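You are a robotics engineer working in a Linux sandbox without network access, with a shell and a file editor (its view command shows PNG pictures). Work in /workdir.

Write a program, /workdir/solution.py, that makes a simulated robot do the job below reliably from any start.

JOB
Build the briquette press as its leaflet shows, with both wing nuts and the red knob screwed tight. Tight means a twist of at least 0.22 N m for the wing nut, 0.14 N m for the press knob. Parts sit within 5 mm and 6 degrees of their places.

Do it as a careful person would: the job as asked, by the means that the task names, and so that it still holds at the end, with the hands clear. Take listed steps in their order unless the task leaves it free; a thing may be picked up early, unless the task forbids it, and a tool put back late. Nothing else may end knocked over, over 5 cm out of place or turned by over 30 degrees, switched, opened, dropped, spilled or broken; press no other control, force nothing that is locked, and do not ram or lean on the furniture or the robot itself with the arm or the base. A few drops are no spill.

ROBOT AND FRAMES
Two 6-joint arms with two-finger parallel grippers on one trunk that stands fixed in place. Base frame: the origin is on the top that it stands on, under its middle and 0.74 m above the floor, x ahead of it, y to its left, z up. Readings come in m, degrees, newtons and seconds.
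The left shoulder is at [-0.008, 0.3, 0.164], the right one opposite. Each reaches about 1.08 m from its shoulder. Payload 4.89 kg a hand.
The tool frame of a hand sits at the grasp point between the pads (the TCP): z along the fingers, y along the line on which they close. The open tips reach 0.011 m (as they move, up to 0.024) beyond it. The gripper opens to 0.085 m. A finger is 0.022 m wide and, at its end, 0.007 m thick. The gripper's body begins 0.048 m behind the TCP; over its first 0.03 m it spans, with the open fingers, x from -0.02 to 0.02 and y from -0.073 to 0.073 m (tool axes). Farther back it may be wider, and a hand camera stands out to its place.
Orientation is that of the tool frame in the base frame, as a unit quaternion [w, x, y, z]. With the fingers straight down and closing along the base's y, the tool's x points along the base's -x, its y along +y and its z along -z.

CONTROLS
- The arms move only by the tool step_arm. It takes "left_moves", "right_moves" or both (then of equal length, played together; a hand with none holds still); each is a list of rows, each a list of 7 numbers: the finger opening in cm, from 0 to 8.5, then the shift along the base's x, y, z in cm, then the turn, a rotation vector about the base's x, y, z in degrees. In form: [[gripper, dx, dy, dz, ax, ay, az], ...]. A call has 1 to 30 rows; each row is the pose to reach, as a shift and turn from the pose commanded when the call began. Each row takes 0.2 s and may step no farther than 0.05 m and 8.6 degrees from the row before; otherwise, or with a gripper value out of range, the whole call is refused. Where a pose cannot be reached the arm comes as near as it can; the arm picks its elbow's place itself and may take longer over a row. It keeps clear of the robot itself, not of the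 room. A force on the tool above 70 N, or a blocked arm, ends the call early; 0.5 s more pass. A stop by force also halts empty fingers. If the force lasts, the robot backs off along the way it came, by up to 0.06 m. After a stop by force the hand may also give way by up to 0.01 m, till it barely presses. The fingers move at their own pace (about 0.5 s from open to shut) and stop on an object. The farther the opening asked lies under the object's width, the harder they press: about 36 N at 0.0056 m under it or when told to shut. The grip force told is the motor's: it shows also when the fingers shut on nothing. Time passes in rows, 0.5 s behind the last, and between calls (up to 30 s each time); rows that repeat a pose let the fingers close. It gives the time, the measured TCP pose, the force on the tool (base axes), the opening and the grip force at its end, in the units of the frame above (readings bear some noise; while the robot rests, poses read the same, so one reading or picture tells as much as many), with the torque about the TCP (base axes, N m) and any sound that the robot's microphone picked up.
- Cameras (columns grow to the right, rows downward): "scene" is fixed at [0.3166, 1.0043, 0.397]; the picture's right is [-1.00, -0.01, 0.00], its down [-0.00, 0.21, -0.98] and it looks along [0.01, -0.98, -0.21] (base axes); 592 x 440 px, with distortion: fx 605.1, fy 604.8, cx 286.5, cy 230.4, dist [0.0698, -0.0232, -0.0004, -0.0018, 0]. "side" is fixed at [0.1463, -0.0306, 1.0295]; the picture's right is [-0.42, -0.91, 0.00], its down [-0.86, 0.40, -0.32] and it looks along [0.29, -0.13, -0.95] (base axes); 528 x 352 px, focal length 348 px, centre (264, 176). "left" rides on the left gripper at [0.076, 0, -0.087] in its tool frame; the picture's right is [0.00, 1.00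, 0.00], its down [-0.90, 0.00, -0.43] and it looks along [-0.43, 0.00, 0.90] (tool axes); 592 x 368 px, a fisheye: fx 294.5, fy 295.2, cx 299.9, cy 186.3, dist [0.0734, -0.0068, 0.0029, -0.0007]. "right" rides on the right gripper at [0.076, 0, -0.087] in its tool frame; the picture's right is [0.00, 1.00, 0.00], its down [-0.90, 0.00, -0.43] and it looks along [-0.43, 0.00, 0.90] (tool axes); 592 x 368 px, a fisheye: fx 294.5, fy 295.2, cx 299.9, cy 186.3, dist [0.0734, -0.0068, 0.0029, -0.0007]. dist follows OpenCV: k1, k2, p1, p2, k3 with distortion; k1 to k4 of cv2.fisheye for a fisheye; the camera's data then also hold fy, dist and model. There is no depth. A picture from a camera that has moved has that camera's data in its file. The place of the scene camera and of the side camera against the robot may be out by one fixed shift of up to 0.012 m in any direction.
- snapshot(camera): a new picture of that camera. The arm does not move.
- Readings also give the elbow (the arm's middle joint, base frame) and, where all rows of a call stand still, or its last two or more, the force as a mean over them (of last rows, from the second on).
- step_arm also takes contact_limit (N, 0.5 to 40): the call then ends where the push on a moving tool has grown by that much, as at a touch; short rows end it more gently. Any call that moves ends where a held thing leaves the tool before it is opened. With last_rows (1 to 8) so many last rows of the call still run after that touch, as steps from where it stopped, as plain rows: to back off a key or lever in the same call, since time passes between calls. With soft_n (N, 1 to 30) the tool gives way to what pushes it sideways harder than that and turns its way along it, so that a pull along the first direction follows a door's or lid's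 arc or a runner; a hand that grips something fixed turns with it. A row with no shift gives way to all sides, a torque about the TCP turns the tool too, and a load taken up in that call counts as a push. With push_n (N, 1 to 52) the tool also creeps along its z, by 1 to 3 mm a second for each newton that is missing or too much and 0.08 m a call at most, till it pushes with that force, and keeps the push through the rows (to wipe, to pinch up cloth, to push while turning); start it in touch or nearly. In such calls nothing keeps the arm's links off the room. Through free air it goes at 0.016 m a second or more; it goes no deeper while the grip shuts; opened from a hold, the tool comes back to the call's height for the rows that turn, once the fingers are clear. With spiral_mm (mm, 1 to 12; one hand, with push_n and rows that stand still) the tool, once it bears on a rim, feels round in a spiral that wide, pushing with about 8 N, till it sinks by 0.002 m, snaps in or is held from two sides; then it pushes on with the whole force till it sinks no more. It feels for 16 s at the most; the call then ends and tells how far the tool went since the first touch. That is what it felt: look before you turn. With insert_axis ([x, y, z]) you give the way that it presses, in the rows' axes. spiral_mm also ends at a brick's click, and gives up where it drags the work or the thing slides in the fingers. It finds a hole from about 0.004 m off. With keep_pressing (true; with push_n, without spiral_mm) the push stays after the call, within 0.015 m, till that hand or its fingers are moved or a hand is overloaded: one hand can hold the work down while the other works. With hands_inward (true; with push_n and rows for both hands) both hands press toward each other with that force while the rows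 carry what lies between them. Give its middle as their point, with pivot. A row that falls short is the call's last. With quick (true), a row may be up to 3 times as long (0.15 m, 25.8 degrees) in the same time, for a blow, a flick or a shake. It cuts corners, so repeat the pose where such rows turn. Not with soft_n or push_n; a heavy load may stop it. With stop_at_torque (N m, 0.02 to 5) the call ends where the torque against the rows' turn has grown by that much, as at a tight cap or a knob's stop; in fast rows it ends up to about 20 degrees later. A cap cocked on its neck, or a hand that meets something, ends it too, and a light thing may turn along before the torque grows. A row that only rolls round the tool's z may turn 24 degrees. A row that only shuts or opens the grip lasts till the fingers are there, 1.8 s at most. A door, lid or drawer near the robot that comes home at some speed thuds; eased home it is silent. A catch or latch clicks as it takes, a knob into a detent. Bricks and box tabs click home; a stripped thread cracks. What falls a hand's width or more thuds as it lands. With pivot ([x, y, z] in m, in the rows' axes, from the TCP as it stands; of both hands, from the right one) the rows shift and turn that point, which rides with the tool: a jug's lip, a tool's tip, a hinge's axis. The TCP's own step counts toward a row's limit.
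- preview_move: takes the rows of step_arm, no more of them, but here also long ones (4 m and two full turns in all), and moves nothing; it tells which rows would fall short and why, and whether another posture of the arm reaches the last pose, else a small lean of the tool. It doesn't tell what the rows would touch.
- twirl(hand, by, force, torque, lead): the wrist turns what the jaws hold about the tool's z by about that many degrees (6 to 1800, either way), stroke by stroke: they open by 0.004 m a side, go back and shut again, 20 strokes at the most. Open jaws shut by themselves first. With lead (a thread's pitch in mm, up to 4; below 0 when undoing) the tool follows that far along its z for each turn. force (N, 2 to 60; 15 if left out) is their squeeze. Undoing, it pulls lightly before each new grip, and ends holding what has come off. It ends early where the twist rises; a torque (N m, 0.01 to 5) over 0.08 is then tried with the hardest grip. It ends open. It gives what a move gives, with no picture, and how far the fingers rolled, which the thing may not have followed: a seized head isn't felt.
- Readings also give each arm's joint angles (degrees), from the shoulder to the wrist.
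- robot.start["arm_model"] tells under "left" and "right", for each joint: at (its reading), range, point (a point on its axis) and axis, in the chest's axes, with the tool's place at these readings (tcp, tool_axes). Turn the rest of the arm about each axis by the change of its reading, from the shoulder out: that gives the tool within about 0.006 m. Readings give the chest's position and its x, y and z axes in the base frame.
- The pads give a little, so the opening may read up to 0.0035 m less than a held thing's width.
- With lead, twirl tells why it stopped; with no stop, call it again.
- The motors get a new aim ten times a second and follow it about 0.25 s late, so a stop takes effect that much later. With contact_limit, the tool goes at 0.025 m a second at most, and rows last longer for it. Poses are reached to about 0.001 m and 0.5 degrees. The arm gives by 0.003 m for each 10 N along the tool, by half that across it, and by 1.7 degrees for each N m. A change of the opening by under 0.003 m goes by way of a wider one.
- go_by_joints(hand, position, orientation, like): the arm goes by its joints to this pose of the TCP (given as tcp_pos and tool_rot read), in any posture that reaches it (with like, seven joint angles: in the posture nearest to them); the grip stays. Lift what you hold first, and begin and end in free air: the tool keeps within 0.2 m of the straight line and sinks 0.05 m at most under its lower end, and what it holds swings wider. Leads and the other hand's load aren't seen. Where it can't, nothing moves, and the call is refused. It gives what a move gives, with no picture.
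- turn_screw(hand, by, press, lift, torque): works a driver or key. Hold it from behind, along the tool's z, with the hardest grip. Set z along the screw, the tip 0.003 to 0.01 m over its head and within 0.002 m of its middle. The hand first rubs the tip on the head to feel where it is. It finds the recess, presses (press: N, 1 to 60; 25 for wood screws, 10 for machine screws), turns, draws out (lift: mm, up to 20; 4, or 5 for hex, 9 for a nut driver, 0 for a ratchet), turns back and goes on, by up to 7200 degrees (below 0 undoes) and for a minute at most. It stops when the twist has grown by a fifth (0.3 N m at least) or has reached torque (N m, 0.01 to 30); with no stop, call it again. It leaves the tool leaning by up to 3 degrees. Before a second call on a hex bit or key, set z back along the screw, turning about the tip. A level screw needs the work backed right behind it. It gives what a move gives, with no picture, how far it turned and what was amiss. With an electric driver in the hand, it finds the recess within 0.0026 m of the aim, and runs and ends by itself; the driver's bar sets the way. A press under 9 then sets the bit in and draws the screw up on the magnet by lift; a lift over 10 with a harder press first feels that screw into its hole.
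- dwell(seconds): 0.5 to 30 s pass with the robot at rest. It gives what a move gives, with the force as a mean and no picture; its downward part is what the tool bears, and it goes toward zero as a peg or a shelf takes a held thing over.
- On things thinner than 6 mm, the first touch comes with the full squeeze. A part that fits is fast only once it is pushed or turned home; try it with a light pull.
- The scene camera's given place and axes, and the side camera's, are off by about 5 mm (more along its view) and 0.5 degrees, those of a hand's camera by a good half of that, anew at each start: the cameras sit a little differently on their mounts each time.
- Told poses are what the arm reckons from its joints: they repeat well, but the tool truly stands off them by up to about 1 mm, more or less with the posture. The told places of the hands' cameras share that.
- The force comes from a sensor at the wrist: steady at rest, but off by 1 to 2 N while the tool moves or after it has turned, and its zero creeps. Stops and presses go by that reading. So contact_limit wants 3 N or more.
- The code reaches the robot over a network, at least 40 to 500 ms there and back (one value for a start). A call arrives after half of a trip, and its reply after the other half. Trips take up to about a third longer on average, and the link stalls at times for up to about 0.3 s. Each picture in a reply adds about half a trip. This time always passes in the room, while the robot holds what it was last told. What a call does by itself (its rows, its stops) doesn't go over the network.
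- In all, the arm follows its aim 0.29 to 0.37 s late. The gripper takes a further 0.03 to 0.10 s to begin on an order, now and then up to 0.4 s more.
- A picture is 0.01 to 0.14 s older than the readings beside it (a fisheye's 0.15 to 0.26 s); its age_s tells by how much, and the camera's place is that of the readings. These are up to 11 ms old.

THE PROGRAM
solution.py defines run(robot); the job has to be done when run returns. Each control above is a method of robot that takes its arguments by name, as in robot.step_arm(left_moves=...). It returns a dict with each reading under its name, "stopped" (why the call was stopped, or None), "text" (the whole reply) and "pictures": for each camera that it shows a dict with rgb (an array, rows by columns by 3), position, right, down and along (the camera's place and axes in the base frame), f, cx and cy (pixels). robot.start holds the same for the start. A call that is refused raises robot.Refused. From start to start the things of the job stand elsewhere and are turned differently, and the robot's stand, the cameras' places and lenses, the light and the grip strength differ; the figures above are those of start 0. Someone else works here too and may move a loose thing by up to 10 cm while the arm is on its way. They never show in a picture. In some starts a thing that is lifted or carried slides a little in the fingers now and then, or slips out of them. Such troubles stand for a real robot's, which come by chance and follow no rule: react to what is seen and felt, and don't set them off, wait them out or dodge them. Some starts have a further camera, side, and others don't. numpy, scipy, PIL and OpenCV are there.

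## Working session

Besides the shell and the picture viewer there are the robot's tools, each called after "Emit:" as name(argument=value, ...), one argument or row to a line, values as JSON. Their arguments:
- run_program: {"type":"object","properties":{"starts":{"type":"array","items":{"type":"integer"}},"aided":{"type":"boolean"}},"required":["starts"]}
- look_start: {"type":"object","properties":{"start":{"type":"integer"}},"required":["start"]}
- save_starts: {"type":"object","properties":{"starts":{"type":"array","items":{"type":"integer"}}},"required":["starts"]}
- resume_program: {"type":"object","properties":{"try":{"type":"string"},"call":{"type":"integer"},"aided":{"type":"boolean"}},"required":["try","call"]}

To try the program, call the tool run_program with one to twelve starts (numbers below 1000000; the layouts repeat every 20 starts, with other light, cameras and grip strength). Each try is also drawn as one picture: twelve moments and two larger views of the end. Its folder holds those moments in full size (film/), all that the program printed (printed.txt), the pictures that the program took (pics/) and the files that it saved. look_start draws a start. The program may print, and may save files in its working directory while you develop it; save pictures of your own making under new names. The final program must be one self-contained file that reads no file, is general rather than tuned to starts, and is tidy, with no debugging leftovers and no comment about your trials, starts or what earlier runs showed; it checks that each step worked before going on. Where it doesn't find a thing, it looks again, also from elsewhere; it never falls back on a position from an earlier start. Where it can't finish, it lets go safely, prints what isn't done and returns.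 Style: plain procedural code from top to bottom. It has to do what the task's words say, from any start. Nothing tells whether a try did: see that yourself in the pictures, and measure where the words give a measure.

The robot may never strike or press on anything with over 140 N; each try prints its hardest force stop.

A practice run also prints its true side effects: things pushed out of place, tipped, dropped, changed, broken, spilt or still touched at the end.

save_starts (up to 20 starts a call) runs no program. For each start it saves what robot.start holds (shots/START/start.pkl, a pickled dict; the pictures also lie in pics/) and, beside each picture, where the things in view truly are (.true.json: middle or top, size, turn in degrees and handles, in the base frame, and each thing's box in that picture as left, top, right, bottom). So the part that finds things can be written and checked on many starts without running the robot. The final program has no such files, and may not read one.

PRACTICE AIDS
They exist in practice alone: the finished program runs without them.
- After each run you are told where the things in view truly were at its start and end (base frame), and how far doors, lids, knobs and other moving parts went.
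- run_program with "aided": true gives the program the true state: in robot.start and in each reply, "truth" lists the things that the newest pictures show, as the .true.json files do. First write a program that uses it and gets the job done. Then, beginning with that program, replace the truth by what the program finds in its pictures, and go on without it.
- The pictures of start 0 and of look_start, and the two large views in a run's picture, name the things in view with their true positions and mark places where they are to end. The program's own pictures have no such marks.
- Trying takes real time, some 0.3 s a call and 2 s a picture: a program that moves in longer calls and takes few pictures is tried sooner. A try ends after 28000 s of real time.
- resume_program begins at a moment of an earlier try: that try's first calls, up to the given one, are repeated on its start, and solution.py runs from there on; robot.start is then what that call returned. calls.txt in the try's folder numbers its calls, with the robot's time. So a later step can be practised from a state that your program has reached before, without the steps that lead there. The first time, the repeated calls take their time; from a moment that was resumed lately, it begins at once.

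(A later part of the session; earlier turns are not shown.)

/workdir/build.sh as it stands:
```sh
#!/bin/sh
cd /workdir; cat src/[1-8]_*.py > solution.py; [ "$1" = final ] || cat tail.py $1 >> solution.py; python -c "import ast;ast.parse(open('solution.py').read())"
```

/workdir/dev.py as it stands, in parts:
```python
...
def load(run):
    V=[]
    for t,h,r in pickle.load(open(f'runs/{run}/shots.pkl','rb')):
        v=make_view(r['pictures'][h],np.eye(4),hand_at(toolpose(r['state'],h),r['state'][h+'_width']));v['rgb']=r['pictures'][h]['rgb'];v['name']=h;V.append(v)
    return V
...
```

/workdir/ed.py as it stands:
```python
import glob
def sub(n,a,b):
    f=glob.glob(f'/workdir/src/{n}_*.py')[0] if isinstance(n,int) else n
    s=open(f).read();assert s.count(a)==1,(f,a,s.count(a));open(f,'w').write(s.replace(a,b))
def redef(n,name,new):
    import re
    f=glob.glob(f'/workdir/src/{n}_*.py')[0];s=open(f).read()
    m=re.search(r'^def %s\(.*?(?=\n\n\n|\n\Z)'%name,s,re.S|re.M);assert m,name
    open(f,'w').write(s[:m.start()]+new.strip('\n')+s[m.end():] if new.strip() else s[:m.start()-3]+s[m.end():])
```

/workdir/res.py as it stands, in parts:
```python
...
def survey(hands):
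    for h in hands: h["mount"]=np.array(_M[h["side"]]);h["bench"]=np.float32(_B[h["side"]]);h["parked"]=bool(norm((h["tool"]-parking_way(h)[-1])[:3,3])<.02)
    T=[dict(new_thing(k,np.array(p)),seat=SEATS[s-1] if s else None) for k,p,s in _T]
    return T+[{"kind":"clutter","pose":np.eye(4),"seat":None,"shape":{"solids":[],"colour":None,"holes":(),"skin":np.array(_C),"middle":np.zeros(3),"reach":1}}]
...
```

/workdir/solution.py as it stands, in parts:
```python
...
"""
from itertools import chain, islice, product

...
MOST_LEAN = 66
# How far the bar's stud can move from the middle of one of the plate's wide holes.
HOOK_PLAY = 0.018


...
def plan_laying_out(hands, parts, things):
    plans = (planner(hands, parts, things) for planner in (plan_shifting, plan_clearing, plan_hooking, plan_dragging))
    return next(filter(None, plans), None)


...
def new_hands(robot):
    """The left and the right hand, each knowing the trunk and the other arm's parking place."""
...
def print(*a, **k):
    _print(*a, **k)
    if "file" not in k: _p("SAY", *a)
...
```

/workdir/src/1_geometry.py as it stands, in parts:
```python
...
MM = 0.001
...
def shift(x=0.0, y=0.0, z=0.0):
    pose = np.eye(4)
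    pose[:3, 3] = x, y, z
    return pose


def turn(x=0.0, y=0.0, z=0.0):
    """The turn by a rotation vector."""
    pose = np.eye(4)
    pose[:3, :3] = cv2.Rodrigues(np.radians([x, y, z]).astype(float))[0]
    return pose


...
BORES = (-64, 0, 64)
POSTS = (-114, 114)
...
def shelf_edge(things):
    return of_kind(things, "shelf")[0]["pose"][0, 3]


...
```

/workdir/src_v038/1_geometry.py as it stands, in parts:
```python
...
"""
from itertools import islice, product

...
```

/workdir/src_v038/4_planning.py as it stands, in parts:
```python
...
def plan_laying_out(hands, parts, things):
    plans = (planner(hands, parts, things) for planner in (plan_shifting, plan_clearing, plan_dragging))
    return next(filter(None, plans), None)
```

View /workdir/v/map.png

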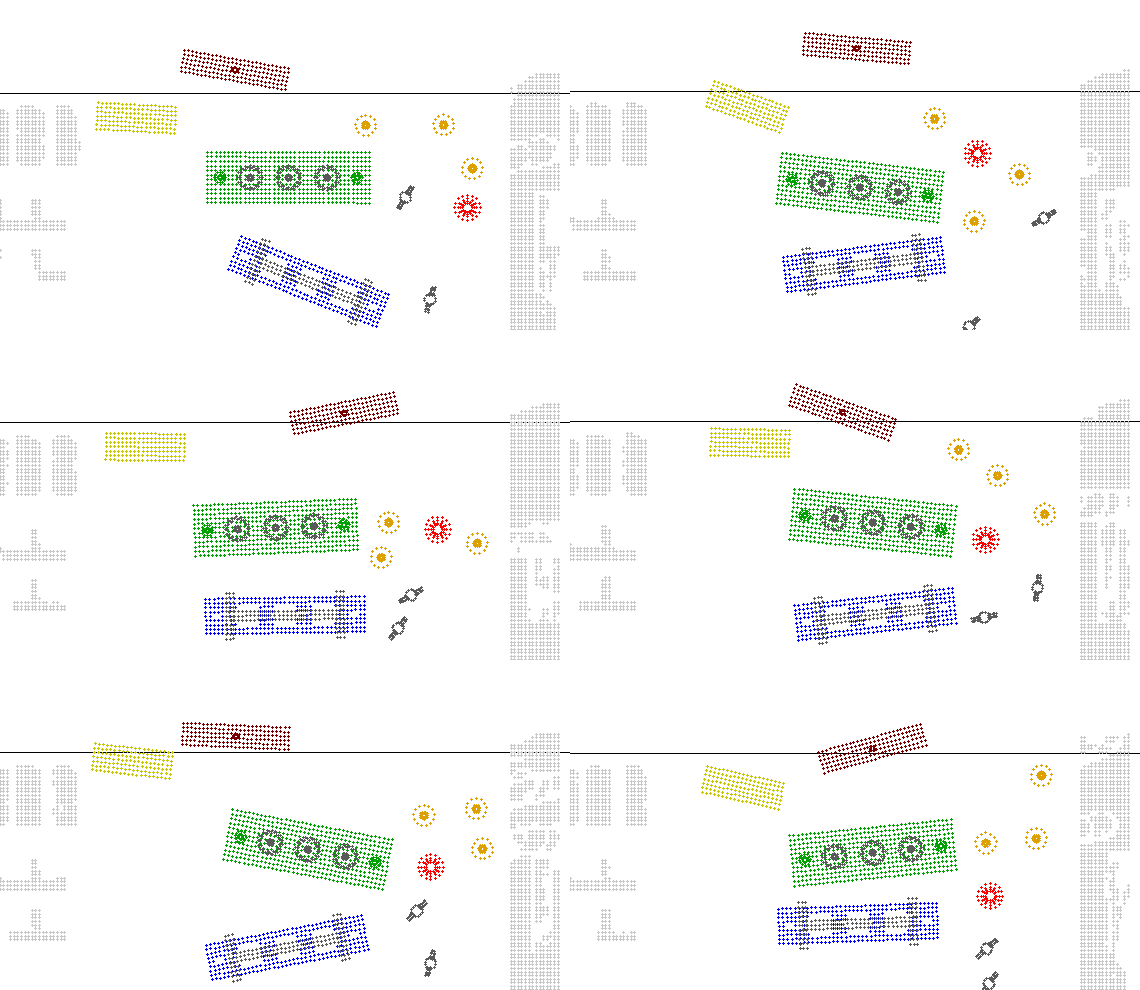

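```bash
cd /workdir && python - <<'EOF'
from ed import *
redef(4,'hooking_ways','''
def hooking_ways(bar, things):
    """Poses that take the plate, held by one end, down before the shelf, swing its farthest wide
    hole in over the bar's stud, lower it there, swing the bar out and lift the plate off again."""
    (x, y), edge, arm = bar["pose"][:2, 3], shelf_edge(things), (BORES[2] - POSTS[0]) * MM
    for back, out, side in product(np.arange(0.065, 0.1, 0.005), (0.055, 0.04), (1, -1)):
        swung_in, swung_out = np.arccos(np.clip((np.array([x, edge - out]) - edge + back) / arm, -1, 1)) * side
        held_end = shift(edge - back, y - arm * np.sin(swung_in))
        inside, outside = [held_end @ turn(z=np.degrees(swing)) @ shift(-POSTS[0] * MM)
                           for swing in (swung_in, swung_out)]
        yield [shift(z=height) @ pose for height, pose in ((0.1, outside), (0.038, outside), (0.038, inside),
                                                           (0.024, inside), (0.024, outside), (0.1, outside))]
''')
EOF
./build.sh && python t_hook.py 'range(12)' | grep -v ' 180 '
```

```text
0 [ 39. -42.] -10 ways 32 base [-140. -131.] 0
   left 0 {'1 hand-pipe': 12, '3 plate-rack': 16, '0 plate-pipe': 3, '1 plate-pipe': 1}
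   right 0 {'1 hand-pipe': 12, '3 plate-rack': 16, '0 plate-pipe': 3, '1 plate-pipe': 1}
1 [  72. -128.] -5 ways 32 base [-160. -133.] -7
   left 0 {'0 plate-plunger': 22, '1 hand-plunger': 3, '1 hand-pipe': 7}
   right 0 {'0 plate-plunger': 22, '1 hand-plunger': 3, '1 hand-pipe': 7}
2 [  16. -223.] 11 ways 32 base [-175. -110.] 2
   left 0 {'0 reach': 10, 'ok': 8, 'between': 10, '1 hand-pipe': 4}
   right 0 {'ok': 13, 'between': 15, '1 hand-pipe': 4}
3 [  16. -104.] -19 ways 32 base [-168. -155.] -6
   left 0 {'0 plate-plunger': 5, '3 plate-rack': 16, '1 hand-plunger': 2, '2 hand-plunger': 5, '1 hand-pipe': 4}
   right 0 {'0 plate-plunger': 5, '3 plate-rack': 16, '1 hand-plunger': 2, '2 hand-plunger': 5, '1 hand-pipe': 4}
4 [ 27. -43.] -3 ways 32 base [-162. -163.] -11
   left 0 {'ok': 3, '3 plate-rack': 16, 'between': 3, '1 hand-pipe': 10}
   right 0 {'ok': 3, '3 plate-rack': 16, 'between': 3, '1 hand-pipe': 10}
5 [   8. -154.] 15 ways 32 base [-165. -155.] 6
   left 0 {'ok': 3, '3 plate-rack': 16, 'between': 3, '3 hand-base': 4, '1 hand-base': 6}
   right 0 {'ok': 3, '3 plate-rack': 16, 'between': 3, '3 hand-base': 4, '1 hand-base': 6}
6 [  46. -151.] 3 ways 32 base [-143. -129.] -2
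   left 0 {'ok': 2, '3 plate-base': 4, 'between': 2, '1 hand-base': 15, '3 hand-base': 2, '1 hand-pipe': 3, '0 plate-pipe': 4}
   right 0 {'ok': 2, '3 plate-base': 4, 'between': 2, '1 hand-base': 15, '3 hand-base': 2, '1 hand-pipe': 3, '0 plate-pipe': 4}
7 [ 58. -53.] 9 ways 32 base [-174. -110.] 0
   left 0 {'4 plate-rack': 12, '3 plate-rack': 12, '1 hand-pipe': 4, '4 hand-base': 3, '4 plate-base': 1}
   right 0 {'4 plate-rack': 12, '3 plate-rack': 12, '1 hand-pipe': 4, '4 hand-base': 3, '4 plate-base': 1}
8 [  56. -250.] -4 ways 32 base [-151. -152.] 2
   left 0 {'0 reach': 6, '0 plate-plunger': 26}
   right 0 {'0 plate-plunger': 32}
9 [  36. -118.] -8 ways 32 base [-170. -121.] -7
   left 0 {'ok': 4, '3 plate-rack': 6, 'between': 4, '3 plate-base': 4, '4 plate-rack': 8, '1 hand-base': 6}
   right 0 {'ok': 4, '3 plate-rack': 6, 'between': 4, '3 plate-base': 4, '4 plate-rack': 8, '1 hand-base': 6}
10 [ -34. -166.] -2 ways 32 base [-159. -162.] -7
   left 0 {'1 hand-plunger': 12, '3 plate-rack': 6, 'between': 4, '3 plate-base': 10}
   right 0 {'1 hand-plunger': 12, '3 plate-rack': 6, 'between': 4, '3 plate-base': 10}
11 [ -22. -212.] 17 ways 32 base [-189. -143.] 0
   left 0 {'0 reach': 14, '0 plate-plunger': 17, 'between': 1}
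   right 0 {'0 plate-plunger': 31, 'between': 1}
```

```bash
cd /workdir && grep -n "HOOK_PLAY" src/*.py; sed -n '/^def hooking_ways/,/^def plan_laying_out/p' src/4_planning.py; head -c 600 res.py; echo; ls runs | tail -5
```

```text
src/4_planning.py:41:HOOK_PLAY = 0.018
def hooking_ways(bar, things):
    """Poses that take the plate, held by one end, down before the shelf, swing its farthest wide
    hole in over the bar's stud, lower it there, swing the bar out and lift the plate off again."""
    (x, y), edge, arm = bar["pose"][:2, 3], shelf_edge(things), (BORES[2] - POSTS[0]) * MM
    for back, out, side in product(np.arange(0.065, 0.1, 0.005), (0.055, 0.04), (1, -1)):
        swung_in, swung_out = np.arccos(np.clip((np.array([x, edge - out]) - edge + back) / arm, -1, 1)) * side
        held_end = shift(edge - back, y - arm * np.sin(swung_in))
        inside, outside = [held_end @ turn(z=np.degrees(swing)) @ shift(-POSTS[0] * MM)
                           for swing in (swung_in, swung_out)]
        yield [shift(z=height) @ pose for height, pose in ((0.1, outside), (0.038, outside), (0.038, inside),
                                                           (0.024, inside), (0.024, outside), (0.1, outside))]


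def plan_hooking(hands, parts, things):
    """A way to fetch the bar from under the shelf with the plate, which is then put back."""
    for bar, plate in product(of_kind(parts, "bar"), loose(things, "plate")):
        holds = []
        for hand, spin in product(hands, (0, 180)):
            grasp = grasp_for("plate", grip(58, (POSTS[0], 0, 5), 11, -8, spin), 0, [plate["pose"]])
            options = [{**new_pick(hand, plate, pose @ grasp, 0.058, spin / 180), "grasp": grasp, "goal": pose}
                       for pose in alike("plate", plate["pose"])[:2] if grasp is not None]
            holds.append(roomiest(hand, options, 0.058 + FINGER_SLACK, without(things, plate)))
        holds = sorted(filter(None, holds), key=lambda hold: hold["cost"])
        for poses, hold in product(hooking_ways(bar, things), holds):
            if has_room_along(hold, poses, without(things, bar, plate)):
                return {**hold, "hooking": poses}
    return None


def plan_laying_out(hands, parts, things):
_T= [('base', [[-0.10426, -0.99455, 0.0, 0.397], [0.99455, -0.10426, 0.0, -0.12775], [0.0, 0.0, 1.0, 0.0], [0.0, 0.0, 0.0, 1.0]], 0), ('plate', [[0.50488, -0.86319, 0.0, 0.22308], [0.86319, 0.50488, 0.0, -0.11889], [0.0, 0.0, 1.0, 0.012], [0.0, 0.0, 0.0, 1.0]], 0), ('shelf', [[1.0, 0.0, 0.0, 0.545], [0.0, 1.0, 0.0, 0.0], [0.0, 0.0, 1.0, 0.0], [0.0, 0.0, 0.0, 1.0]], 0), ('rest', [[0.50498, -0.86313, 0.0, 0.22305], [0.86313, 0.50498, 0.0, -0.11885], [0.0, 0.0, 1.0, 0.0], [0.0, 0.0, 0.0, 1.0]], 0), ('knob', [[1.0, 1e-05, 0.0, 0.32442], [-1e-05, 1.0, 0.0, -0.33067], [0.0, 0.0, 1.0, 0.0], [0.0, 0.0
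038_start2019
038_start31427
038_start52865
038_start77702
039_start2017
```

```bash
cd /workdir && python - <<'EOF'
from ed import *
sub(4,"# How far the bar's stud can move from the middle of one of the plate's wide holes.\nHOOK_PLAY = 0.018\n","")
EOF
./build.sh res.py && cat > t_hook2.py <<'EOF'
import pickle,numpy as np
exec(open('solution.py').read())
class R: start=pickle.load(open('shots/17/start.pkl','rb'))
hands=new_hands(R);W=survey(hands);hands[0]['parked']=True
print([t['kind'] for t in W if not t['seat']])
print(open('runs/039_start2017/log.txt').read()[:1500])
EOF
python t_hook2.py
```

```text
['base', 'plate', 'shelf', 'rest', 'knob', 'plunger', 'plunger', 'plunger', 'nut', 'nut', 'rack', 'clutter']
[0 0] SAY Trouble with a bar: none is in sight.
[7 411]   base True 1.07 [-0.1 -0.  -0.1]
[7 411]   fallen bar 3 cpu 10 [ 563. -173.   33.] tilt 87 e 64 lk 1.05 truth-est [ 10.6  -5.4 -16.9] tilt 0
[15 438]   fallen bar 4 cpu 16 [ 573. -177.   15.] tilt 0 e 158 lk 0.87 truth-est [ 0.8 -0.7  0.5] tilt 0
[17 438] PICK r plunger [ 494. -312.   56.] tilt 0 lean 50 cost 5.2 w 34 -> [ 494. -312.   56.] 0/50
[19 465]   seen 1.11 [ 0.2 -0.8  0.   0.   0.   0. ] truth-est [ 0.2 -0.   0. ] tilt 0
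[21 472]   down -0.1  [-0.2, -0.2, -0.7]
[22 473] picked True w 34.4
[24 480]   in hand 1.12 [ 0.3  0.9  0.4 -0.  -0.2  0. ] truth-est [-0.2 -0.9 -0.7] tilt 53
[27 495]   down 0.8  [0.5, -0.1, -0.7]
[30 503]   in hand 0.98 [-1.6  0.3  0.4 -0.  -0.3  0. ] truth-est [ 0.5 -0.2  1. ] tilt 0
[32 508]   down 2.1 stop [0.1, -0.9, 1.4]
[41 532]   base True 1.05 [-0.  -0.1  0. ]
[41 532]   fallen bar 3 cpu 13 [ 626. -209.   15.] tilt 0 e 29 lk 0.88 truth-est [-47.   85.4   0.5] tilt 0
[49 560]   fallen bar 4 cpu 20
[69 622]   base True 1.08 [-0. -0. -0.]
[69 622]   fallen bar 13 cpu 56 [ 578. -123.   15.] tilt 0 e 270 lk 0.91 truth-est [ 0.7 -0.6  0.5] tilt 0
[77 665]   fallen bar 4 cpu 19 [ 578. -124.   15.] tilt 0 e 156 lk 0.92 truth-est [ 1.  -0.4  0.5] tilt 0
[79 665] PICK r plunger [ 494. -312.   56.] tilt 0 lean 50 cost 5.3 w 34 -> [ 494. -312.   56.] 0/50
[81 697]   seen 1.05 [ 0.1 -1.   0.   0.   0.  -0. ] truth-est [1.1 0.8 0. ] tilt 0
[83 704]   down -0.3  [0.1, 0.1, 0.4]
[84 706] picked Tru
```

Emit:
resume_program(
  try="038_start2017",
  call=170,
  aided=true,
)

```text
start 2017: the program ran to its end; ended at 505 s after 24 calls; force stops 0; side effects: none; picture: runs/040_start2017/film.png
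truly, at the start (base frame, m): press base middle [0.398, -0.129, 0.054], turned -84.0 degrees; core pin middle [0.539, 0.095, 0.055], turned -109.0 degrees; ejector disc middle [0.26, 0.049, 0.008], turned -98.0 degrees; press pipe middle [0.312, 0.115, 0.038], turned -94.0 degrees; hollow plunger middle [0.494, -0.313, 0.056], turned -109.0 degrees; core pin middle [0.525, 0.054, 0.055], turned -109.0 degrees; ejector disc middle [0.2, 0.074, 0.008], turned -67.0 degrees; press pipe middle [0.421, 0.08, 0.038], turned -65.0 degrees; hollow plunger middle [0.396, -0.399, 0.056], turned -76.0 degrees; core pin middle [0.511, 0.012, 0.055], turned -109.0 degrees; ejector disc middle [0.325, 0.059, 0.008], turned -90.0 degrees; press pipe middle [0.358, 0.186, 0.038], turned -93.0 degrees; hollow plunger middle [0.451, -0.457, 0.056], turned -95.0 degrees; guide plate middle [0.224, -0.12, 0.017], turned -120.0 degrees; press bar middle [0.505, -0.138, 0.016], turned -91.0 degrees; wing nut middle [0.18, -0.314, 0.013], turned -44.0 degrees
truly, at the end (base frame, m): press base middle [0.398, -0.129, 0.054], turned -84.0 degrees; core pin middle [0.391, -0.065, 0.054], turned -114.0 degrees; ejector disc middle [0.398, -0.129, 0.032], turned -131.0 degrees; press pipe middle [0.398, -0.129, 0.062], turned -128.0 degrees; hollow plunger middle [0.494, -0.313, 0.056], turned -109.0 degrees; core pin middle [0.398, -0.129, 0.054], turned -114.0 degrees; ejector disc middle [0.391, -0.065, 0.032], turned -101.0 degrees; press pipe middle [0.405, -0.192, 0.062], turned -58.0 degrees; hollow plunger middle [0.396, -0.399, 0.056], turned -76.0 degrees; core pin middle [0.404, -0.192, 0.054], turned -124.0 degrees; ejector disc middle [0.404, -0.192, 0.032], turned -120.0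 degrees; press pipe middle [0.392, -0.065, 0.062], turned -116.0 degrees; hollow plunger middle [0.451, -0.457, 0.056], turned -95.0 degrees; guide plate middle [0.224, -0.12, 0.017], turned -120.0 degrees; wing nut middle [0.18, -0.314, 0.013], turned -44.0 degrees; wing nut middle [0.205, -0.436, 0.013], turned -38.0 degrees
Trouble with a bar: none is in sight.
Trouble with a bar: there is no room to grip it.
Trouble with a bar: there is no room to grip it.
ready False
Not fitted: plate, nut, nut, plunger, plunger, plunger, bar, knob
t 504.9 calls 24 cpu 71 MB 197
```

```bash
cd /workdir && cp -r src src_hook && python - <<'EOF'
from ed import *
for n in ('has_room_along','hooking_ways','plan_hooking'): redef(4,n,'')
redef(6,'hook','')
sub(4,"plan_clearing, plan_hooking, plan_dragging","plan_clearing, plan_dragging")
sub(1,"import chain, islice","import islice")
EOF
cp src_v038/7_job.py src/7_job.py && ./build.sh final && grep -n "chain\|hook" solution.py; awk 'length>120' solution.py; wc -l solution.py; python -m pyflakes solution.py 2>&1 | head; python - <<'EOF'
import ast,re
s=open('/workdir/solution.py').read();t=ast.parse(s)
names=[n.name for n in t.body if isinstance(n,(ast.FunctionDef,ast.ClassDef))]
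for n in t.body:
    if isinstance(n,ast.Assign):
        names+=[x.id for tg in n.targets for x in ast.walk(tg) if isinstance(x,ast.Name)]
    if isinstance(n,(ast.Import,ast.ImportFrom)): names+=[a.asname or a.name for a in n.names]
print('unused',[n for n in names if len(re.findall(r'\b%s\b'%n,s))<2])
print('quad blank', s.count('\n\n\n\n'))
EOF
diff -r src_v038 src | grep -c '^[<>]'; cp -r src src_v041
```

```text
1912 solution.py
python3.13: No module named pyflakes
unused ['run']
quad blank 0
72
```

Emit:
run_program(
  starts=[2011,2016,3000,3001,3002,3003,3004,3005,3006,3007,3008,3009],
)

```text
start 2011: the program ran to its end; ended at 1063 s after 493 calls; force stops 0; side effects: none; picture: runs/041_start2011/film.png
truly, at the start (base frame, m): press base middle [0.358, -0.143, 0.054], turned -89.0 degrees; core pin middle [0.526, 0.155, 0.055], turned -112.0 degrees; ejector disc middle [0.158, -0.043, 0.008], turned -108.0 degrees; press pipe middle [0.325, 0.119, 0.038], turned -78.0 degrees; hollow plunger middle [0.482, -0.295, 0.056], turned -71.0 degrees; core pin middle [0.51, 0.114, 0.055], turned -112.0 degrees; ejector disc middle [0.232, 0.008, 0.008], turned -78.0 degrees; press pipe middle [0.394, 0.039, 0.038], turned -74.0 degrees; hollow plunger middle [0.379, -0.439, 0.056], turned -65.0 degrees; core pin middle [0.493, 0.073, 0.055], turned -112.0 degrees; ejector disc middle [0.408, 0.102, 0.008], turned -106.0 degrees; press pipe middle [0.39, 0.171, 0.038], turned -97.0 degrees; hollow plunger middle [0.509, -0.399, 0.056], turned -119.0 degrees; guide plate middle [0.256, -0.169, 0.017], turned -91.0 degrees; press bar middle [0.495, -0.14, 0.016], turned -73.0 degrees; wing nut middle [0.171, -0.309, 0.013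], turned -37.0 degrees
truly, at the end (base frame, m): press base middle [0.357, -0.143, 0.054], turned -89.0 degrees; core pin middle [0.357, -0.079, 0.054], turned -120.0 degrees; ejector disc middle [0.357, -0.143, 0.032], turned -140.0 degrees; press pipe middle [0.357, -0.144, 0.062], turned -107.0 degrees; hollow plunger middle [0.358, -0.078, 0.096], turned -81.0 degrees; core pin middle [0.357, -0.143, 0.054], turned -130.0 degrees; ejector disc middle [0.357, -0.207, 0.032], turned -78.0 degrees; press pipe middle [0.358, -0.207, 0.062], turned -103.0 degrees; hollow plunger middle [0.358, -0.143, 0.096], turned -44.0 degrees; core pin middle [0.358, -0.207, 0.054], turned -128.0 degrees; ejector disc middle [0.357, -0.078, 0.032], turned -128.0 degrees; press pipe middle [0.358, -0.078, 0.062], turned -119.0 degrees; hollow plunger middle [0.358, -0.207, 0.096], turned -35.0 degrees; guide plate middle [0.357, -0.142, 0.094], turned -90.0 degrees; press bar middle [0.358, -0.143, 0.156], turned -91.0 degrees; wing nut middle [0.358, -0.257, 0.112], turned -60.0 degrees
The press is built, with both wing nuts and the knob tight.

start 2016: the program ran to its end; ended at 1028 s after 491 calls; force stops 0; side effects: none; picture: runs/041_start2016/film.png
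truly, at the start (base frame, m): press base middle [0.393, -0.112, 0.054], turned -85.0 degrees; core pin middle [0.529, 0.161, 0.055], turned -93.0 degrees; ejector disc middle [0.197, 0.047, 0.008], turned -111.0 degrees; press pipe middle [0.349, 0.121, 0.038], turned -86.0 degrees; hollow plunger middle [0.477, -0.313, 0.056], turned -59.0 degrees; core pin middle [0.527, 0.117, 0.055], turned -93.0 degrees; ejector disc middle [0.135, 0.068, 0.008], turned -71.0 degrees; press pipe middle [0.499, -0.001, 0.038], turned -75.0 degrees; hollow plunger middle [0.374, -0.449, 0.056], turned -75.0 degrees; core pin middle [0.525, 0.073, 0.055], turned -93.0 degrees; ejector disc middle [0.283, 0.078, 0.008], turned -85.0 degrees; press pipe middle [0.415, 0.175, 0.038], turned -86.0 degrees; hollow plunger middle [0.382, -0.319, 0.056], turned -54.0 degrees; guide plate middle [0.25, -0.146, 0.017], turned -79.0 degrees; press bar middle [0.53, -0.173, 0.016], turned -88.0 degrees; wing nut middle [0.215, -0.321, 0.013], turned -88.0 degrees
truly, at the end (base frame, m): press base middle [0.393, -0.112, 0.054], turned -85.0 degrees; ejector disc middle [0.393, -0.111, 0.032], turned -145.0 degrees; press pipe middle [0.393, -0.112, 0.062], turned -111.0 degrees; hollow plunger middle [0.393, -0.111, 0.096], turned -54.0 degrees; ejector disc middle [0.387, -0.048, 0.032], turned -107.0 degrees; press pipe middle [0.399, -0.175, 0.062], turned -89.0 degrees; hollow plunger middle [0.4, -0.175, 0.096], turned -21.0 degrees; core pin middle [0.399, -0.175, 0.054], turned -105.0 degrees; ejector disc middle [0.398, -0.176, 0.032], turned -148.0 degrees; press pipe middle [0.388, -0.047, 0.062], turned -103.0 degrees; hollow plunger middle [0.387, -0.047, 0.096], turned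 -52.0 degrees; guide plate middle [0.393, -0.111, 0.094], turned -85.0 degrees; press bar middle [0.393, -0.111, 0.156], turned -86.0 degrees; wing nut middle [0.382, 0.002, 0.112], turned -123.0 degrees; wing nut middle [0.403, -0.225, 0.112], turned -57.0 degrees; press knob middle [0.393, -0.111, 0.18], turned 162.0 degrees
Trouble with a pin: it left the fingers.
The press is built, with both wing nuts and the knob tight.

start 3000: the program ran to its end; ended at 945 s after 492 calls; force stops 0; side effects: none; picture: runs/041_start3000/film.png
truly, at the start (base frame, m): press base middle [0.405, -0.131, 0.054], turned -90.0 degrees; core pin middle [0.507, 0.168, 0.055], turned -93.0 degrees; ejector disc middle [0.251, 0.037, 0.008], turned -78.0 degrees; press pipe middle [0.328, 0.132, 0.038], turned -63.0 degrees; hollow plunger middle [0.493, -0.259, 0.056], turned -88.0 degrees; core pin middle [0.505, 0.124, 0.055], turned -93.0 degrees; ejector disc middle [0.144, 0.063, 0.008], turned -102.0 degrees; press pipe middle [0.4, 0.058, 0.038], turned -68.0 degrees; hollow plunger middle [0.42, -0.437, 0.056], turned -113.0 degrees; core pin middle [0.502, 0.08, 0.055], turned -93.0 degrees; ejector disc middle [0.329, 0.065, 0.008], turned -103.0 degrees; press pipe middle [0.432, 0.147, 0.038], turned -81.0 degrees; hollow plunger middle [0.493, -0.389, 0.056], turned -72.0 degrees; guide plate middle [0.231, -0.164, 0.017], turned -111.0 degrees; press bar middle [0.524, -0.069, 0.016], turned -100.0 degrees; wing nut middle [0.372, -0.325, 0.013], turned -32.0 degrees
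truly, at the end (base frame, m): press base middle [0.406, -0.13, 0.054], turned -90.0 degrees; core pin middle [0.406, -0.067, 0.054], turned -101.0 degrees; ejector disc middle [0.406, -0.195, 0.032], turned -79.0 degrees; press pipe middle [0.407, -0.13, 0.062], turned -94.0 degrees; hollow plunger middle [0.407, -0.066, 0.096], turned -85.0 degrees; core pin middle [0.406, -0.131, 0.054], turned -110.0 degrees; ejector disc middle [0.407, -0.131, 0.032], turned -146.0 degrees; press pipe middle [0.406, -0.195, 0.062], turned -89.0 degrees; hollow plunger middle [0.408, -0.195, 0.096], turned -65.0 degrees; core pin middle [0.406, -0.195, 0.054], turned -111.0 degrees; ejector disc middle [0.407, -0.066, 0.032], turned -114.0 degrees; press pipe middle [0.407, -0.066, 0.062], turned -91.0 degrees; hollow plunger middle [0.407, -0.131, 0.096], turned -73.0 degrees; guide plate middle [0.407, -0.131, 0.094], turned -90.0 degrees; press bar middle [0.407, -0.131, 0.156], turned -90.0 degrees; wing nut middle [0.407, -0.016, 0.112], turned 43.0 degrees
The press is built, with both wing nuts and the knob tight.

start 3001: the program ran to its end; ended at 969 s after 497 calls; force stops 0; side effects: none; picture: runs/041_start3001/film.png
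truly, at the start (base frame, m): press base middle [0.386, -0.132, 0.054], turned -97.0 degrees; core pin middle [0.536, 0.097, 0.055], turned -110.0 degrees; ejector disc middle [0.273, 0.066, 0.008], turned -100.0 degrees; press pipe middle [0.332, 0.149, 0.038], turned -79.0 degrees; hollow plunger middle [0.501, -0.257, 0.056], turned -87.0 degrees; core pin middle [0.521, 0.055, 0.055], turned -110.0 degrees; ejector disc middle [0.215, 0.114, 0.008], turned -97.0 degrees; press pipe middle [0.43, 0.081, 0.038], turned -79.0 degrees; hollow plunger middle [0.33, -0.323, 0.056], turned -84.0 degrees; core pin middle [0.506, 0.014, 0.055], turned -110.0 degrees; ejector disc middle [0.34, 0.047, 0.008], turned -101.0 degrees; press pipe middle [0.425, 0.159, 0.038], turned -55.0 degrees; hollow plunger middle [0.408, -0.398, 0.056], turned -81.0 degrees; guide plate middle [0.257, -0.138, 0.017], turned -83.0 degrees; press bar middle [0.52, -0.131, 0.016], turned -95.0 degrees; wing nut middle [0.155, -0.315, 0.013], turned -48.0 degrees
truly, at the end (base frame, m): press base middle [0.385, -0.132, 0.054], turned -96.0 degrees; core pin middle [0.392, -0.069, 0.054], turned -119.0 degrees; ejector disc middle [0.386, -0.132, 0.032], turned -127.0 degrees; press pipe middle [0.386, -0.133, 0.062], turned -116.0 degrees; hollow plunger middle [0.391, -0.068, 0.096], turned -104.0 degrees; core pin middle [0.385, -0.133, 0.054], turned -116.0 degrees; ejector disc middle [0.393, -0.069, 0.032], turned -146.0 degrees; press pipe middle [0.378, -0.196, 0.062], turned -104.0 degrees; hollow plunger middle [0.386, -0.133, 0.096], turned -70.0 degrees; core pin middle [0.378, -0.196, 0.054], turned -128.0 degrees; ejector disc middle [0.378, -0.196, 0.032], turned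 -151.0 degrees; press pipe middle [0.393, -0.068, 0.062], turned -83.0 degrees; hollow plunger middle [0.379, -0.197, 0.096], turned 9.0 degrees; guide plate middle [0.385, -0.132, 0.094], turned -97.0 degrees; press bar middle [0.386, -0.132, 0.156], turned -94.0 degrees; wing nut middle [0.398, -0.019, 0.112], turned -34.0 degrees
The press is built, with both wing nuts and the knob tight.

start 3002: the program ran to its end; ended at 987 s after 473 calls; force stops 0; side effects: none; picture: runs/041_start3002/film.png
truly, at the start (base frame, m): press base middle [0.373, -0.11, 0.054], turned -88.0 degrees; core pin middle [0.505, 0.152, 0.055], turned -90.0 degrees; ejector disc middle [0.177, 0.051, 0.008], turned -106.0 degrees; press pipe middle [0.352, 0.152, 0.038], turned -104.0 degrees; hollow plunger middle [0.323, -0.286, 0.056], turned -92.0 degrees; core pin middle [0.505, 0.108, 0.055], turned -90.0 degrees; ejector disc middle [0.231, 0.163, 0.008], turned -60.0 degrees; press pipe middle [0.498, -0.009, 0.038], turned -77.0 degrees; hollow plunger middle [0.347, -0.446, 0.056], turned -72.0 degrees; core pin middle [0.505, 0.064, 0.055], turned -90.0 degrees; ejector disc middle [0.424, 0.064, 0.008], turned -94.0 degrees; press pipe middle [0.418, 0.126, 0.038], turned -95.0 degrees; hollow plunger middle [0.382, -0.299, 0.056], turned -108.0 degrees; guide plate middle [0.227, -0.125, 0.017], turned -89.0 degrees; press bar middle [0.513, -0.177, 0.016], turned -79.0 degrees; wing nut middle [0.26, -0.335, 0.013], turned -61.0 degrees
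truly, at the end (base frame, m): press base middle [0.373, -0.11, 0.054], turned -88.0 degrees; core pin middle [0.37, -0.046, 0.054], turned -98.0 degrees; ejector disc middle [0.373, -0.11, 0.032], turned -143.0 degrees; press pipe middle [0.371, -0.046, 0.062], turned -124.0 degrees; hollow plunger middle [0.369, -0.046, 0.096], turned -177.0 degrees; core pin middle [0.373, -0.111, 0.054], turned -99.0 degrees; ejector disc middle [0.371, -0.046, 0.032], turned -85.0 degrees; press pipe middle [0.375, -0.174, 0.062], turned -75.0 degrees; hollow plunger middle [0.376, -0.175, 0.096], turned 37.0 degrees; core pin middle [0.376, -0.174, 0.054], turned -107.0 degrees; ejector disc middle [0.375, -0.174, 0.032], turned -119.0 degrees; press pipe middle [0.373, -0.11, 0.062], turned -92.0 degrees; hollow plunger middle [0.373, -0.111, 0.096], turned -96.0 degrees; guide plate middle [0.373, -0.11, 0.094], turned -88.0 degrees; press bar middle [0.373, -0.11, 0.156], turned -88.0 degrees; wing nut middle [0.378, -0.224, 0.112], turned -139.0 degrees
The press is built, with both wing nuts and the knob tight.

start 3003: the program ran to its end; ended at 1114 s after 538 calls; force stops 0; side effects: none; picture: runs/041_start3003/film.png
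truly, at the start (base frame, m): press base middle [0.379, -0.154, 0.054], turned -96.0 degrees; core pin middle [0.512, 0.094, 0.055], turned -91.0 degrees; ejector disc middle [0.137, -0.02, 0.008], turned -69.0 degrees; press pipe middle [0.348, 0.135, 0.038], turned -71.0 degrees; hollow plunger middle [0.5, -0.298, 0.056], turned -92.0 degrees; core pin middle [0.511, 0.05, 0.055], turned -91.0 degrees; ejector disc middle [0.159, 0.116, 0.008], turned -122.0 degrees; press pipe middle [0.422, 0.05, 0.038], turned -64.0 degrees; hollow plunger middle [0.393, -0.441, 0.056], turned -90.0 degrees; core pin middle [0.51, 0.006, 0.055], turned -91.0 degrees; ejector disc middle [0.313, 0.051, 0.008], turned -89.0 degrees; press pipe middle [0.45, 0.17, 0.038], turned -75.0 degrees; hollow plunger middle [0.457, -0.363, 0.056], turned -90.0 degrees; guide plate middle [0.226, -0.158, 0.017], turned -84.0 degrees; press bar middle [0.515, -0.17, 0.016], turned -109.0 degrees; wing nut middle [0.221, -0.34, 0.013], turned -77.0 degrees
truly, at the end (base frame, m): press base middle [0.379, -0.155, 0.054], turned -96.0 degrees; core pin middle [0.386, -0.091, 0.054], turned -97.0 degrees; press pipe middle [0.38, -0.156, 0.062], turned -97.0 degrees; hollow plunger middle [0.385, -0.09, 0.096], turned -143.0 degrees; core pin middle [0.379, -0.155, 0.054], turned -106.0 degrees; ejector disc middle [0.386, -0.091, 0.032], turned -162.0 degrees; press pipe middle [0.373, -0.218, 0.062], turned -81.0 degrees; hollow plunger middle [0.374, -0.218, 0.096], turned -65.0 degrees; core pin middle [0.373, -0.218, 0.054], turned -106.0 degrees; ejector disc middle [0.372, -0.218, 0.032], turned -98.0 degrees; press pipe middle [0.387, -0.09, 0.062], turned -94.0 degrees; hollow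 plunger middle [0.379, -0.155, 0.096], turned -56.0 degrees; guide plate middle [0.38, -0.154, 0.094], turned -96.0 degrees; press bar middle [0.38, -0.154, 0.156], turned -96.0 degrees; wing nut middle [0.391, -0.041, 0.112], turned -74.0 degrees; wing nut middle [0.367, -0.268, 0.112], turned -30.0 degrees
Trouble with a pipe: it left the fingers.
Trouble with a pipe: it left the fingers.
The press is built, with both wing nuts and the knob tight.

start 3004: the program ran to its end; ended at 898 s after 477 calls; force stops 0; side effects: none; picture: runs/041_start3004/film.png
truly, at the start (base frame, m): press base middle [0.385, -0.164, 0.054], turned -101.0 degrees; core pin middle [0.536, 0.173, 0.055], turned -96.0 degrees; ejector disc middle [0.226, 0.053, 0.008], turned -69.0 degrees; press pipe middle [0.353, 0.17, 0.038], turned -81.0 degrees; hollow plunger middle [0.441, -0.358, 0.056], turned -84.0 degrees; core pin middle [0.531, 0.13, 0.055], turned -96.0 degrees; ejector disc middle [0.287, 0.188, 0.008], turned -68.0 degrees; press pipe middle [0.393, 0.064, 0.038], turned -64.0 degrees; hollow plunger middle [0.386, -0.456, 0.056], turned -100.0 degrees; core pin middle [0.526, 0.086, 0.055], turned -96.0 degrees; ejector disc middle [0.317, 0.063, 0.008], turned -72.0 degrees; press pipe middle [0.425, 0.168, 0.038], turned -84.0 degrees; hollow plunger middle [0.453, -0.445, 0.056], turned -113.0 degrees; guide plate middle [0.222, -0.129, 0.017], turned -79.0 degrees; press bar middle [0.505, -0.067, 0.016], turned -92.0 degrees; wing nut middle [0.282, -0.346, 0.013], turned -45.0 degrees
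truly, at the end (base frame, m): press base middle [0.384, -0.165, 0.054], turned -101.0 degrees; core pin middle [0.396, -0.102, 0.054], turned -111.0 degrees; ejector disc middle [0.384, -0.164, 0.032], turned -112.0 degrees; press pipe middle [0.385, -0.164, 0.062], turned -121.0 degrees; hollow plunger middle [0.396, -0.101, 0.096], turned -78.0 degrees; core pin middle [0.384, -0.165, 0.054], turned -111.0 degrees; ejector disc middle [0.397, -0.101, 0.032], turned -122.0 degrees; press pipe middle [0.372, -0.228, 0.062], turned -95.0 degrees; hollow plunger middle [0.374, -0.228, 0.096], turned -49.0 degrees; core pin middle [0.373, -0.227, 0.054], turned -120.0 degrees; ejector disc middle [0.372, -0.227, 0.032], turned -129.0 degrees; press pipe middle [0.397, -0.101, 0.062], turned -116.0 degrees; hollow plunger middle [0.386, -0.165, 0.096], turned -113.0 degrees; guide plate middle [0.385, -0.164, 0.094], turned -101.0 degrees; press bar middle [0.385, -0.164, 0.156], turned -101.0 degrees; wing nut middle [0.405, -0.053, 0.112], turned -39.0 degrees
The press is built, with both wing nuts and the knob tight.

start 3005: the program ran to its end; ended at 1016 s after 496 calls; force stops 0; side effects: none; picture: runs/041_start3005/film.png
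truly, at the start (base frame, m): press base middle [0.38, -0.155, 0.054], turned -84.0 degrees; core pin middle [0.498, 0.105, 0.055], turned -103.0 degrees; ejector disc middle [0.161, 0.003, 0.008], turned -54.0 degrees; press pipe middle [0.311, 0.162, 0.038], turned -93.0 degrees; hollow plunger middle [0.396, -0.343, 0.056], turned -87.0 degrees; core pin middle [0.489, 0.062, 0.055], turned -103.0 degrees; ejector disc middle [0.188, 0.132, 0.008], turned -110.0 degrees; press pipe middle [0.402, 0.066, 0.038], turned -98.0 degrees; hollow plunger middle [0.403, -0.428, 0.056], turned -79.0 degrees; core pin middle [0.479, 0.019, 0.055], turned -103.0 degrees; ejector disc middle [0.247, 0.072, 0.008], turned -98.0 degrees; press pipe middle [0.392, 0.131, 0.038], turned -75.0 degrees; hollow plunger middle [0.509, -0.436, 0.056], turned -62.0 degrees; guide plate middle [0.262, -0.13, 0.017], turned -88.0 degrees; press bar middle [0.501, -0.229, 0.016], turned -75.0 degrees; wing nut middle [0.22, -0.345, 0.013], turned -47.0 degrees
truly, at the end (base frame, m): press base middle [0.38, -0.155, 0.054], turned -84.0 degrees; ejector disc middle [0.387, -0.219, 0.032], turned -68.0 degrees; press pipe middle [0.374, -0.091, 0.062], turned -121.0 degrees; hollow plunger middle [0.372, -0.091, 0.096], turned -122.0 degrees; core pin middle [0.38, -0.156, 0.054], turned -115.0 degrees; ejector disc middle [0.374, -0.091, 0.032], turned -146.0 degrees; press pipe middle [0.386, -0.219, 0.062], turned -119.0 degrees; hollow plunger middle [0.38, -0.156, 0.096], turned -63.0 degrees; core pin middle [0.386, -0.219, 0.054], turned -127.0 degrees; ejector disc middle [0.38, -0.155, 0.032], turned -134.0 degrees; press pipe middle [0.38, -0.155, 0.062], turned -102.0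 degrees; hollow plunger middle [0.388, -0.219, 0.096], turned -47.0 degrees; guide plate middle [0.38, -0.155, 0.094], turned -84.0 degrees; press bar middle [0.38, -0.155, 0.156], turned -84.0 degrees; wing nut middle [0.369, -0.042, 0.112], turned -61.0 degrees; wing nut middle [0.391, -0.269, 0.112], turned -23.0 degrees
The press is built, with both wing nuts and the knob tight.

start 3006: the program ran to its end; ended at 962 s after 508 calls; force stops 0; side effects: none; picture: runs/041_start3006/film.png
truly, at the start (base frame, m): press base middle [0.403, -0.129, 0.054], turned -92.0 degrees; core pin middle [0.527, 0.143, 0.055], turned -96.0 degrees; ejector disc middle [0.262, 0.054, 0.008], turned -79.0 degrees; press pipe middle [0.348, 0.166, 0.038], turned -74.0 degrees; hollow plunger middle [0.315, -0.318, 0.056], turned -101.0 degrees; core pin middle [0.522, 0.099, 0.055], turned -96.0 degrees; ejector disc middle [0.187, 0.143, 0.008], turned -72.0 degrees; press pipe middle [0.391, 0.083, 0.038], turned -71.0 degrees; hollow plunger middle [0.429, -0.418, 0.056], turned -73.0 degrees; core pin middle [0.517, 0.055, 0.055], turned -96.0 degrees; ejector disc middle [0.329, 0.071, 0.008], turned -93.0 degrees; press pipe middle [0.446, 0.153, 0.038], turned -84.0 degrees; hollow plunger middle [0.414, -0.324, 0.056], turned -75.0 degrees; guide plate middle [0.246, -0.12, 0.017], turned -87.0 degrees; press bar middle [0.523, -0.159, 0.016], turned -87.0 degrees; wing nut middle [0.18, -0.282, 0.013], turned -71.0 degrees
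truly, at the end (base frame, m): press base middle [0.403, -0.13, 0.054], turned -92.0 degrees; core pin middle [0.406, -0.065, 0.054], turned -102.0 degrees; ejector disc middle [0.404, -0.129, 0.032], turned -110.0 degrees; press pipe middle [0.406, -0.065, 0.062], turned -96.0 degrees; hollow plunger middle [0.404, -0.13, 0.096], turned -83.0 degrees; core pin middle [0.403, -0.129, 0.054], turned -111.0 degrees; ejector disc middle [0.406, -0.065, 0.032], turned -105.0 degrees; press pipe middle [0.401, -0.194, 0.062], turned -85.0 degrees; hollow plunger middle [0.403, -0.194, 0.096], turned -41.0 degrees; core pin middle [0.401, -0.193, 0.054], turned -115.0 degrees; ejector disc middle [0.401, -0.193, 0.032], turned -98.0 degrees; press pipe middle [0.405, -0.129, 0.062], turned -103.0 degrees; hollow plunger middle [0.404, -0.065, 0.096], turned -70.0 degrees; guide plate middle [0.404, -0.13, 0.094], turned -92.0 degrees; press bar middle [0.404, -0.129, 0.156], turned -92.0 degrees; wing nut middle [0.407, -0.016, 0.112], turned -69.0 degrees
Trouble with a pipe: the fingers did not close on it.
The press is built, with both wing nuts and the knob tight.

start 3007: the program ran to its end; ended at 1297 s after 569 calls; force stops 0; side effects: none; picture: runs/041_start3007/film.png
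truly, at the start (base frame, m): press base middle [0.372, -0.109, 0.054], turned -90.0 degrees; core pin middle [0.532, 0.155, 0.055], turned -99.0 degrees; ejector disc middle [0.169, -0.063, 0.008], turned -127.0 degrees; press pipe middle [0.324, 0.138, 0.038], turned -114.0 degrees; hollow plunger middle [0.482, -0.3, 0.056], turned -81.0 degrees; core pin middle [0.525, 0.112, 0.055], turned -99.0 degrees; ejector disc middle [0.129, 0.079, 0.008], turned -106.0 degrees; press pipe middle [0.413, 0.089, 0.038], turned -85.0 degrees; hollow plunger middle [0.504, -0.448, 0.056], turned -60.0 degrees; core pin middle [0.517, 0.068, 0.055], turned -99.0 degrees; ejector disc middle [0.277, 0.023, 0.008], turned -113.0 degrees; press pipe middle [0.43, 0.155, 0.038], turned -89.0 degrees; hollow plunger middle [0.394, -0.443, 0.056], turned -114.0 degrees; guide plate middle [0.257, -0.155, 0.017], turned -92.0 degrees; press bar middle [0.515, -0.089, 0.016], turned -80.0 degrees; wing nut middle [0.154, -0.28, 0.013], turned -63.0 degrees
truly, at the end (base frame, m): press base middle [0.372, -0.11, 0.054], turned -90.0 degrees; core pin middle [0.372, -0.045, 0.054], turned -101.0 degrees; ejector disc middle [0.372, -0.11, 0.032], turned -155.0 degrees; press pipe middle [0.371, -0.173, 0.062], turned -141.0 degrees; hollow plunger middle [0.372, -0.044, 0.096], turned -115.0 degrees; core pin middle [0.372, -0.11, 0.054], turned -111.0 degrees; ejector disc middle [0.372, -0.045, 0.032], turned -137.0 degrees; press pipe middle [0.373, -0.045, 0.062], turned -88.0 degrees; hollow plunger middle [0.372, -0.173, 0.096], turned 31.0 degrees; core pin middle [0.371, -0.174, 0.054], turned -111.0 degrees; ejector disc middle [0.37, -0.174, 0.032], turned -101.0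 degrees; press pipe middle [0.372, -0.109, 0.062], turned -111.0 degrees; hollow plunger middle [0.372, -0.109, 0.096], turned -105.0 degrees; guide plate middle [0.372, -0.109, 0.094], turned -91.0 degrees; press bar middle [0.372, -0.109, 0.156], turned -90.0 degrees; wing nut middle [0.373, 0.004, 0.112], turned -93.0 degrees
Trouble with a pipe: it left the fingers.
Trouble with a pipe: it left the fingers.
Trouble with a nut: it left the fingers.
The press is built, with both wing nuts and the knob tight.

start 3008: the program ran to its end; ended at 1095 s after 511 calls; force stops 0; side effects: none; picture: runs/041_start3008/film.png
truly, at the start (base frame, m): press base middle [0.396, -0.152, 0.054], turned -88.0 degrees; core pin middle [0.491, 0.159, 0.055], turned -97.0 degrees; ejector disc middle [0.267, 0.067, 0.008], turned -88.0 degrees; press pipe middle [0.314, 0.133, 0.038], turned -78.0 degrees; hollow plunger middle [0.475, -0.33, 0.056], turned -116.0 degrees; core pin middle [0.485, 0.115, 0.055], turned -97.0 degrees; ejector disc middle [0.132, 0.06, 0.008], turned -97.0 degrees; press pipe middle [0.499, -0.014, 0.038], turned -86.0 degrees; hollow plunger middle [0.438, -0.439, 0.056], turned -97.0 degrees; core pin middle [0.48, 0.072, 0.055], turned -97.0 degrees; ejector disc middle [0.354, 0.061, 0.008], turned -55.0 degrees; press pipe middle [0.415, 0.13, 0.038], turned -89.0 degrees; hollow plunger middle [0.41, -0.381, 0.056], turned -99.0 degrees; guide plate middle [0.227, -0.137, 0.017], turned -88.0 degrees; press bar middle [0.517, -0.199, 0.016], turned -94.0 degrees; wing nut middle [0.147, -0.302, 0.013], turned -29.0 degrees
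truly, at the end (base frame, m): press base middle [0.395, -0.153, 0.054], turned -88.0 degrees; core pin middle [0.393, -0.089, 0.054], turned -108.0 degrees; ejector disc middle [0.396, -0.153, 0.032], turned -123.0 degrees; press pipe middle [0.394, -0.088, 0.062], turned -98.0 degrees; hollow plunger middle [0.394, -0.088, 0.096], turned -69.0 degrees; core pin middle [0.395, -0.153, 0.054], turned -118.0 degrees; ejector disc middle [0.394, -0.088, 0.032], turned -139.0 degrees; press pipe middle [0.397, -0.217, 0.062], turned -100.0 degrees; hollow plunger middle [0.397, -0.217, 0.096], turned -63.0 degrees; core pin middle [0.397, -0.216, 0.054], turned -118.0 degrees; ejector disc middle [0.397, -0.216, 0.032], turned -73.0 degrees; press pipe middle [0.395, -0.153, 0.062], turned -107.0 degrees; hollow plunger middle [0.396, -0.153, 0.096], turned -47.0 degrees; guide plate middle [0.396, -0.152, 0.094], turned -88.0 degrees; press bar middle [0.395, -0.153, 0.156], turned 90.0 degrees; wing nut middle [0.399, -0.266, 0.112], turned -26.0 degrees
Trouble with a pipe: a part is not where it was seen before.
The press is built, with both wing nuts and the knob tight.

start 3009: the program ran to its end; ended at 959 s after 477 calls; force stops 0; side effects: none; picture: runs/041_start3009/film.png
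truly, at the start (base frame, m): press base middle [0.376, -0.12, 0.054], turned -97.0 degrees; core pin middle [0.49, 0.107, 0.055], turned -87.0 degrees; ejector disc middle [0.229, 0.079, 0.008], turned -104.0 degrees; press pipe middle [0.333, 0.142, 0.038], turned -107.0 degrees; hollow plunger middle [0.475, -0.332, 0.056], turned -55.0 degrees; core pin middle [0.492, 0.063, 0.055], turned -87.0 degrees; ejector disc middle [0.166, 0.051, 0.008], turned -80.0 degrees; press pipe middle [0.409, 0.065, 0.038], turned -86.0 degrees; hollow plunger middle [0.342, -0.311, 0.056], turned -115.0 degrees; core pin middle [0.495, 0.019, 0.055], turned -87.0 degrees; ejector disc middle [0.348, 0.077, 0.008], turned -97.0 degrees; press pipe middle [0.418, 0.135, 0.038], turned -103.0 degrees; hollow plunger middle [0.399, -0.298, 0.056], turned -89.0 degrees; guide plate middle [0.216, -0.137, 0.017], turned -74.0 degrees; press bar middle [0.497, -0.146, 0.016], turned -98.0 degrees; wing nut middle [0.204, -0.323, 0.013], turned -46.0 degrees
truly, at the end (base frame, m): press base middle [0.376, -0.12, 0.054], turned -97.0 degrees; ejector disc middle [0.368, -0.184, 0.032], turned -124.0 degrees; press pipe middle [0.384, -0.056, 0.062], turned -134.0 degrees; hollow plunger middle [0.37, -0.184, 0.096], turned -15.0 degrees; ejector disc middle [0.376, -0.12, 0.032], turned -116.0 degrees; press pipe middle [0.369, -0.184, 0.062], turned -103.0 degrees; hollow plunger middle [0.382, -0.056, 0.096], turned -87.0 degrees; ejector disc middle [0.384, -0.056, 0.032], turned -118.0 degrees; press pipe middle [0.376, -0.12, 0.062], turned -119.0 degrees; hollow plunger middle [0.376, -0.12, 0.096], turned 15.0 degrees; guide plate middle [0.376, -0.12, 0.094], turned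 -97.0 degrees; press bar middle [0.376, -0.12, 0.156], turned -96.0 degrees; wing nut middle [0.362, -0.233, 0.112], turned -74.0 degrees; wing nut middle [0.389, -0.007, 0.112], turned 31.0 degrees; press knob middle [0.376, -0.12, 0.18], turned 164.0 degrees; press leaflet middle [0.644, -0.138, 0.203], turned -91.0 degrees
The press is built, with both wing nuts and the knob tight.
```

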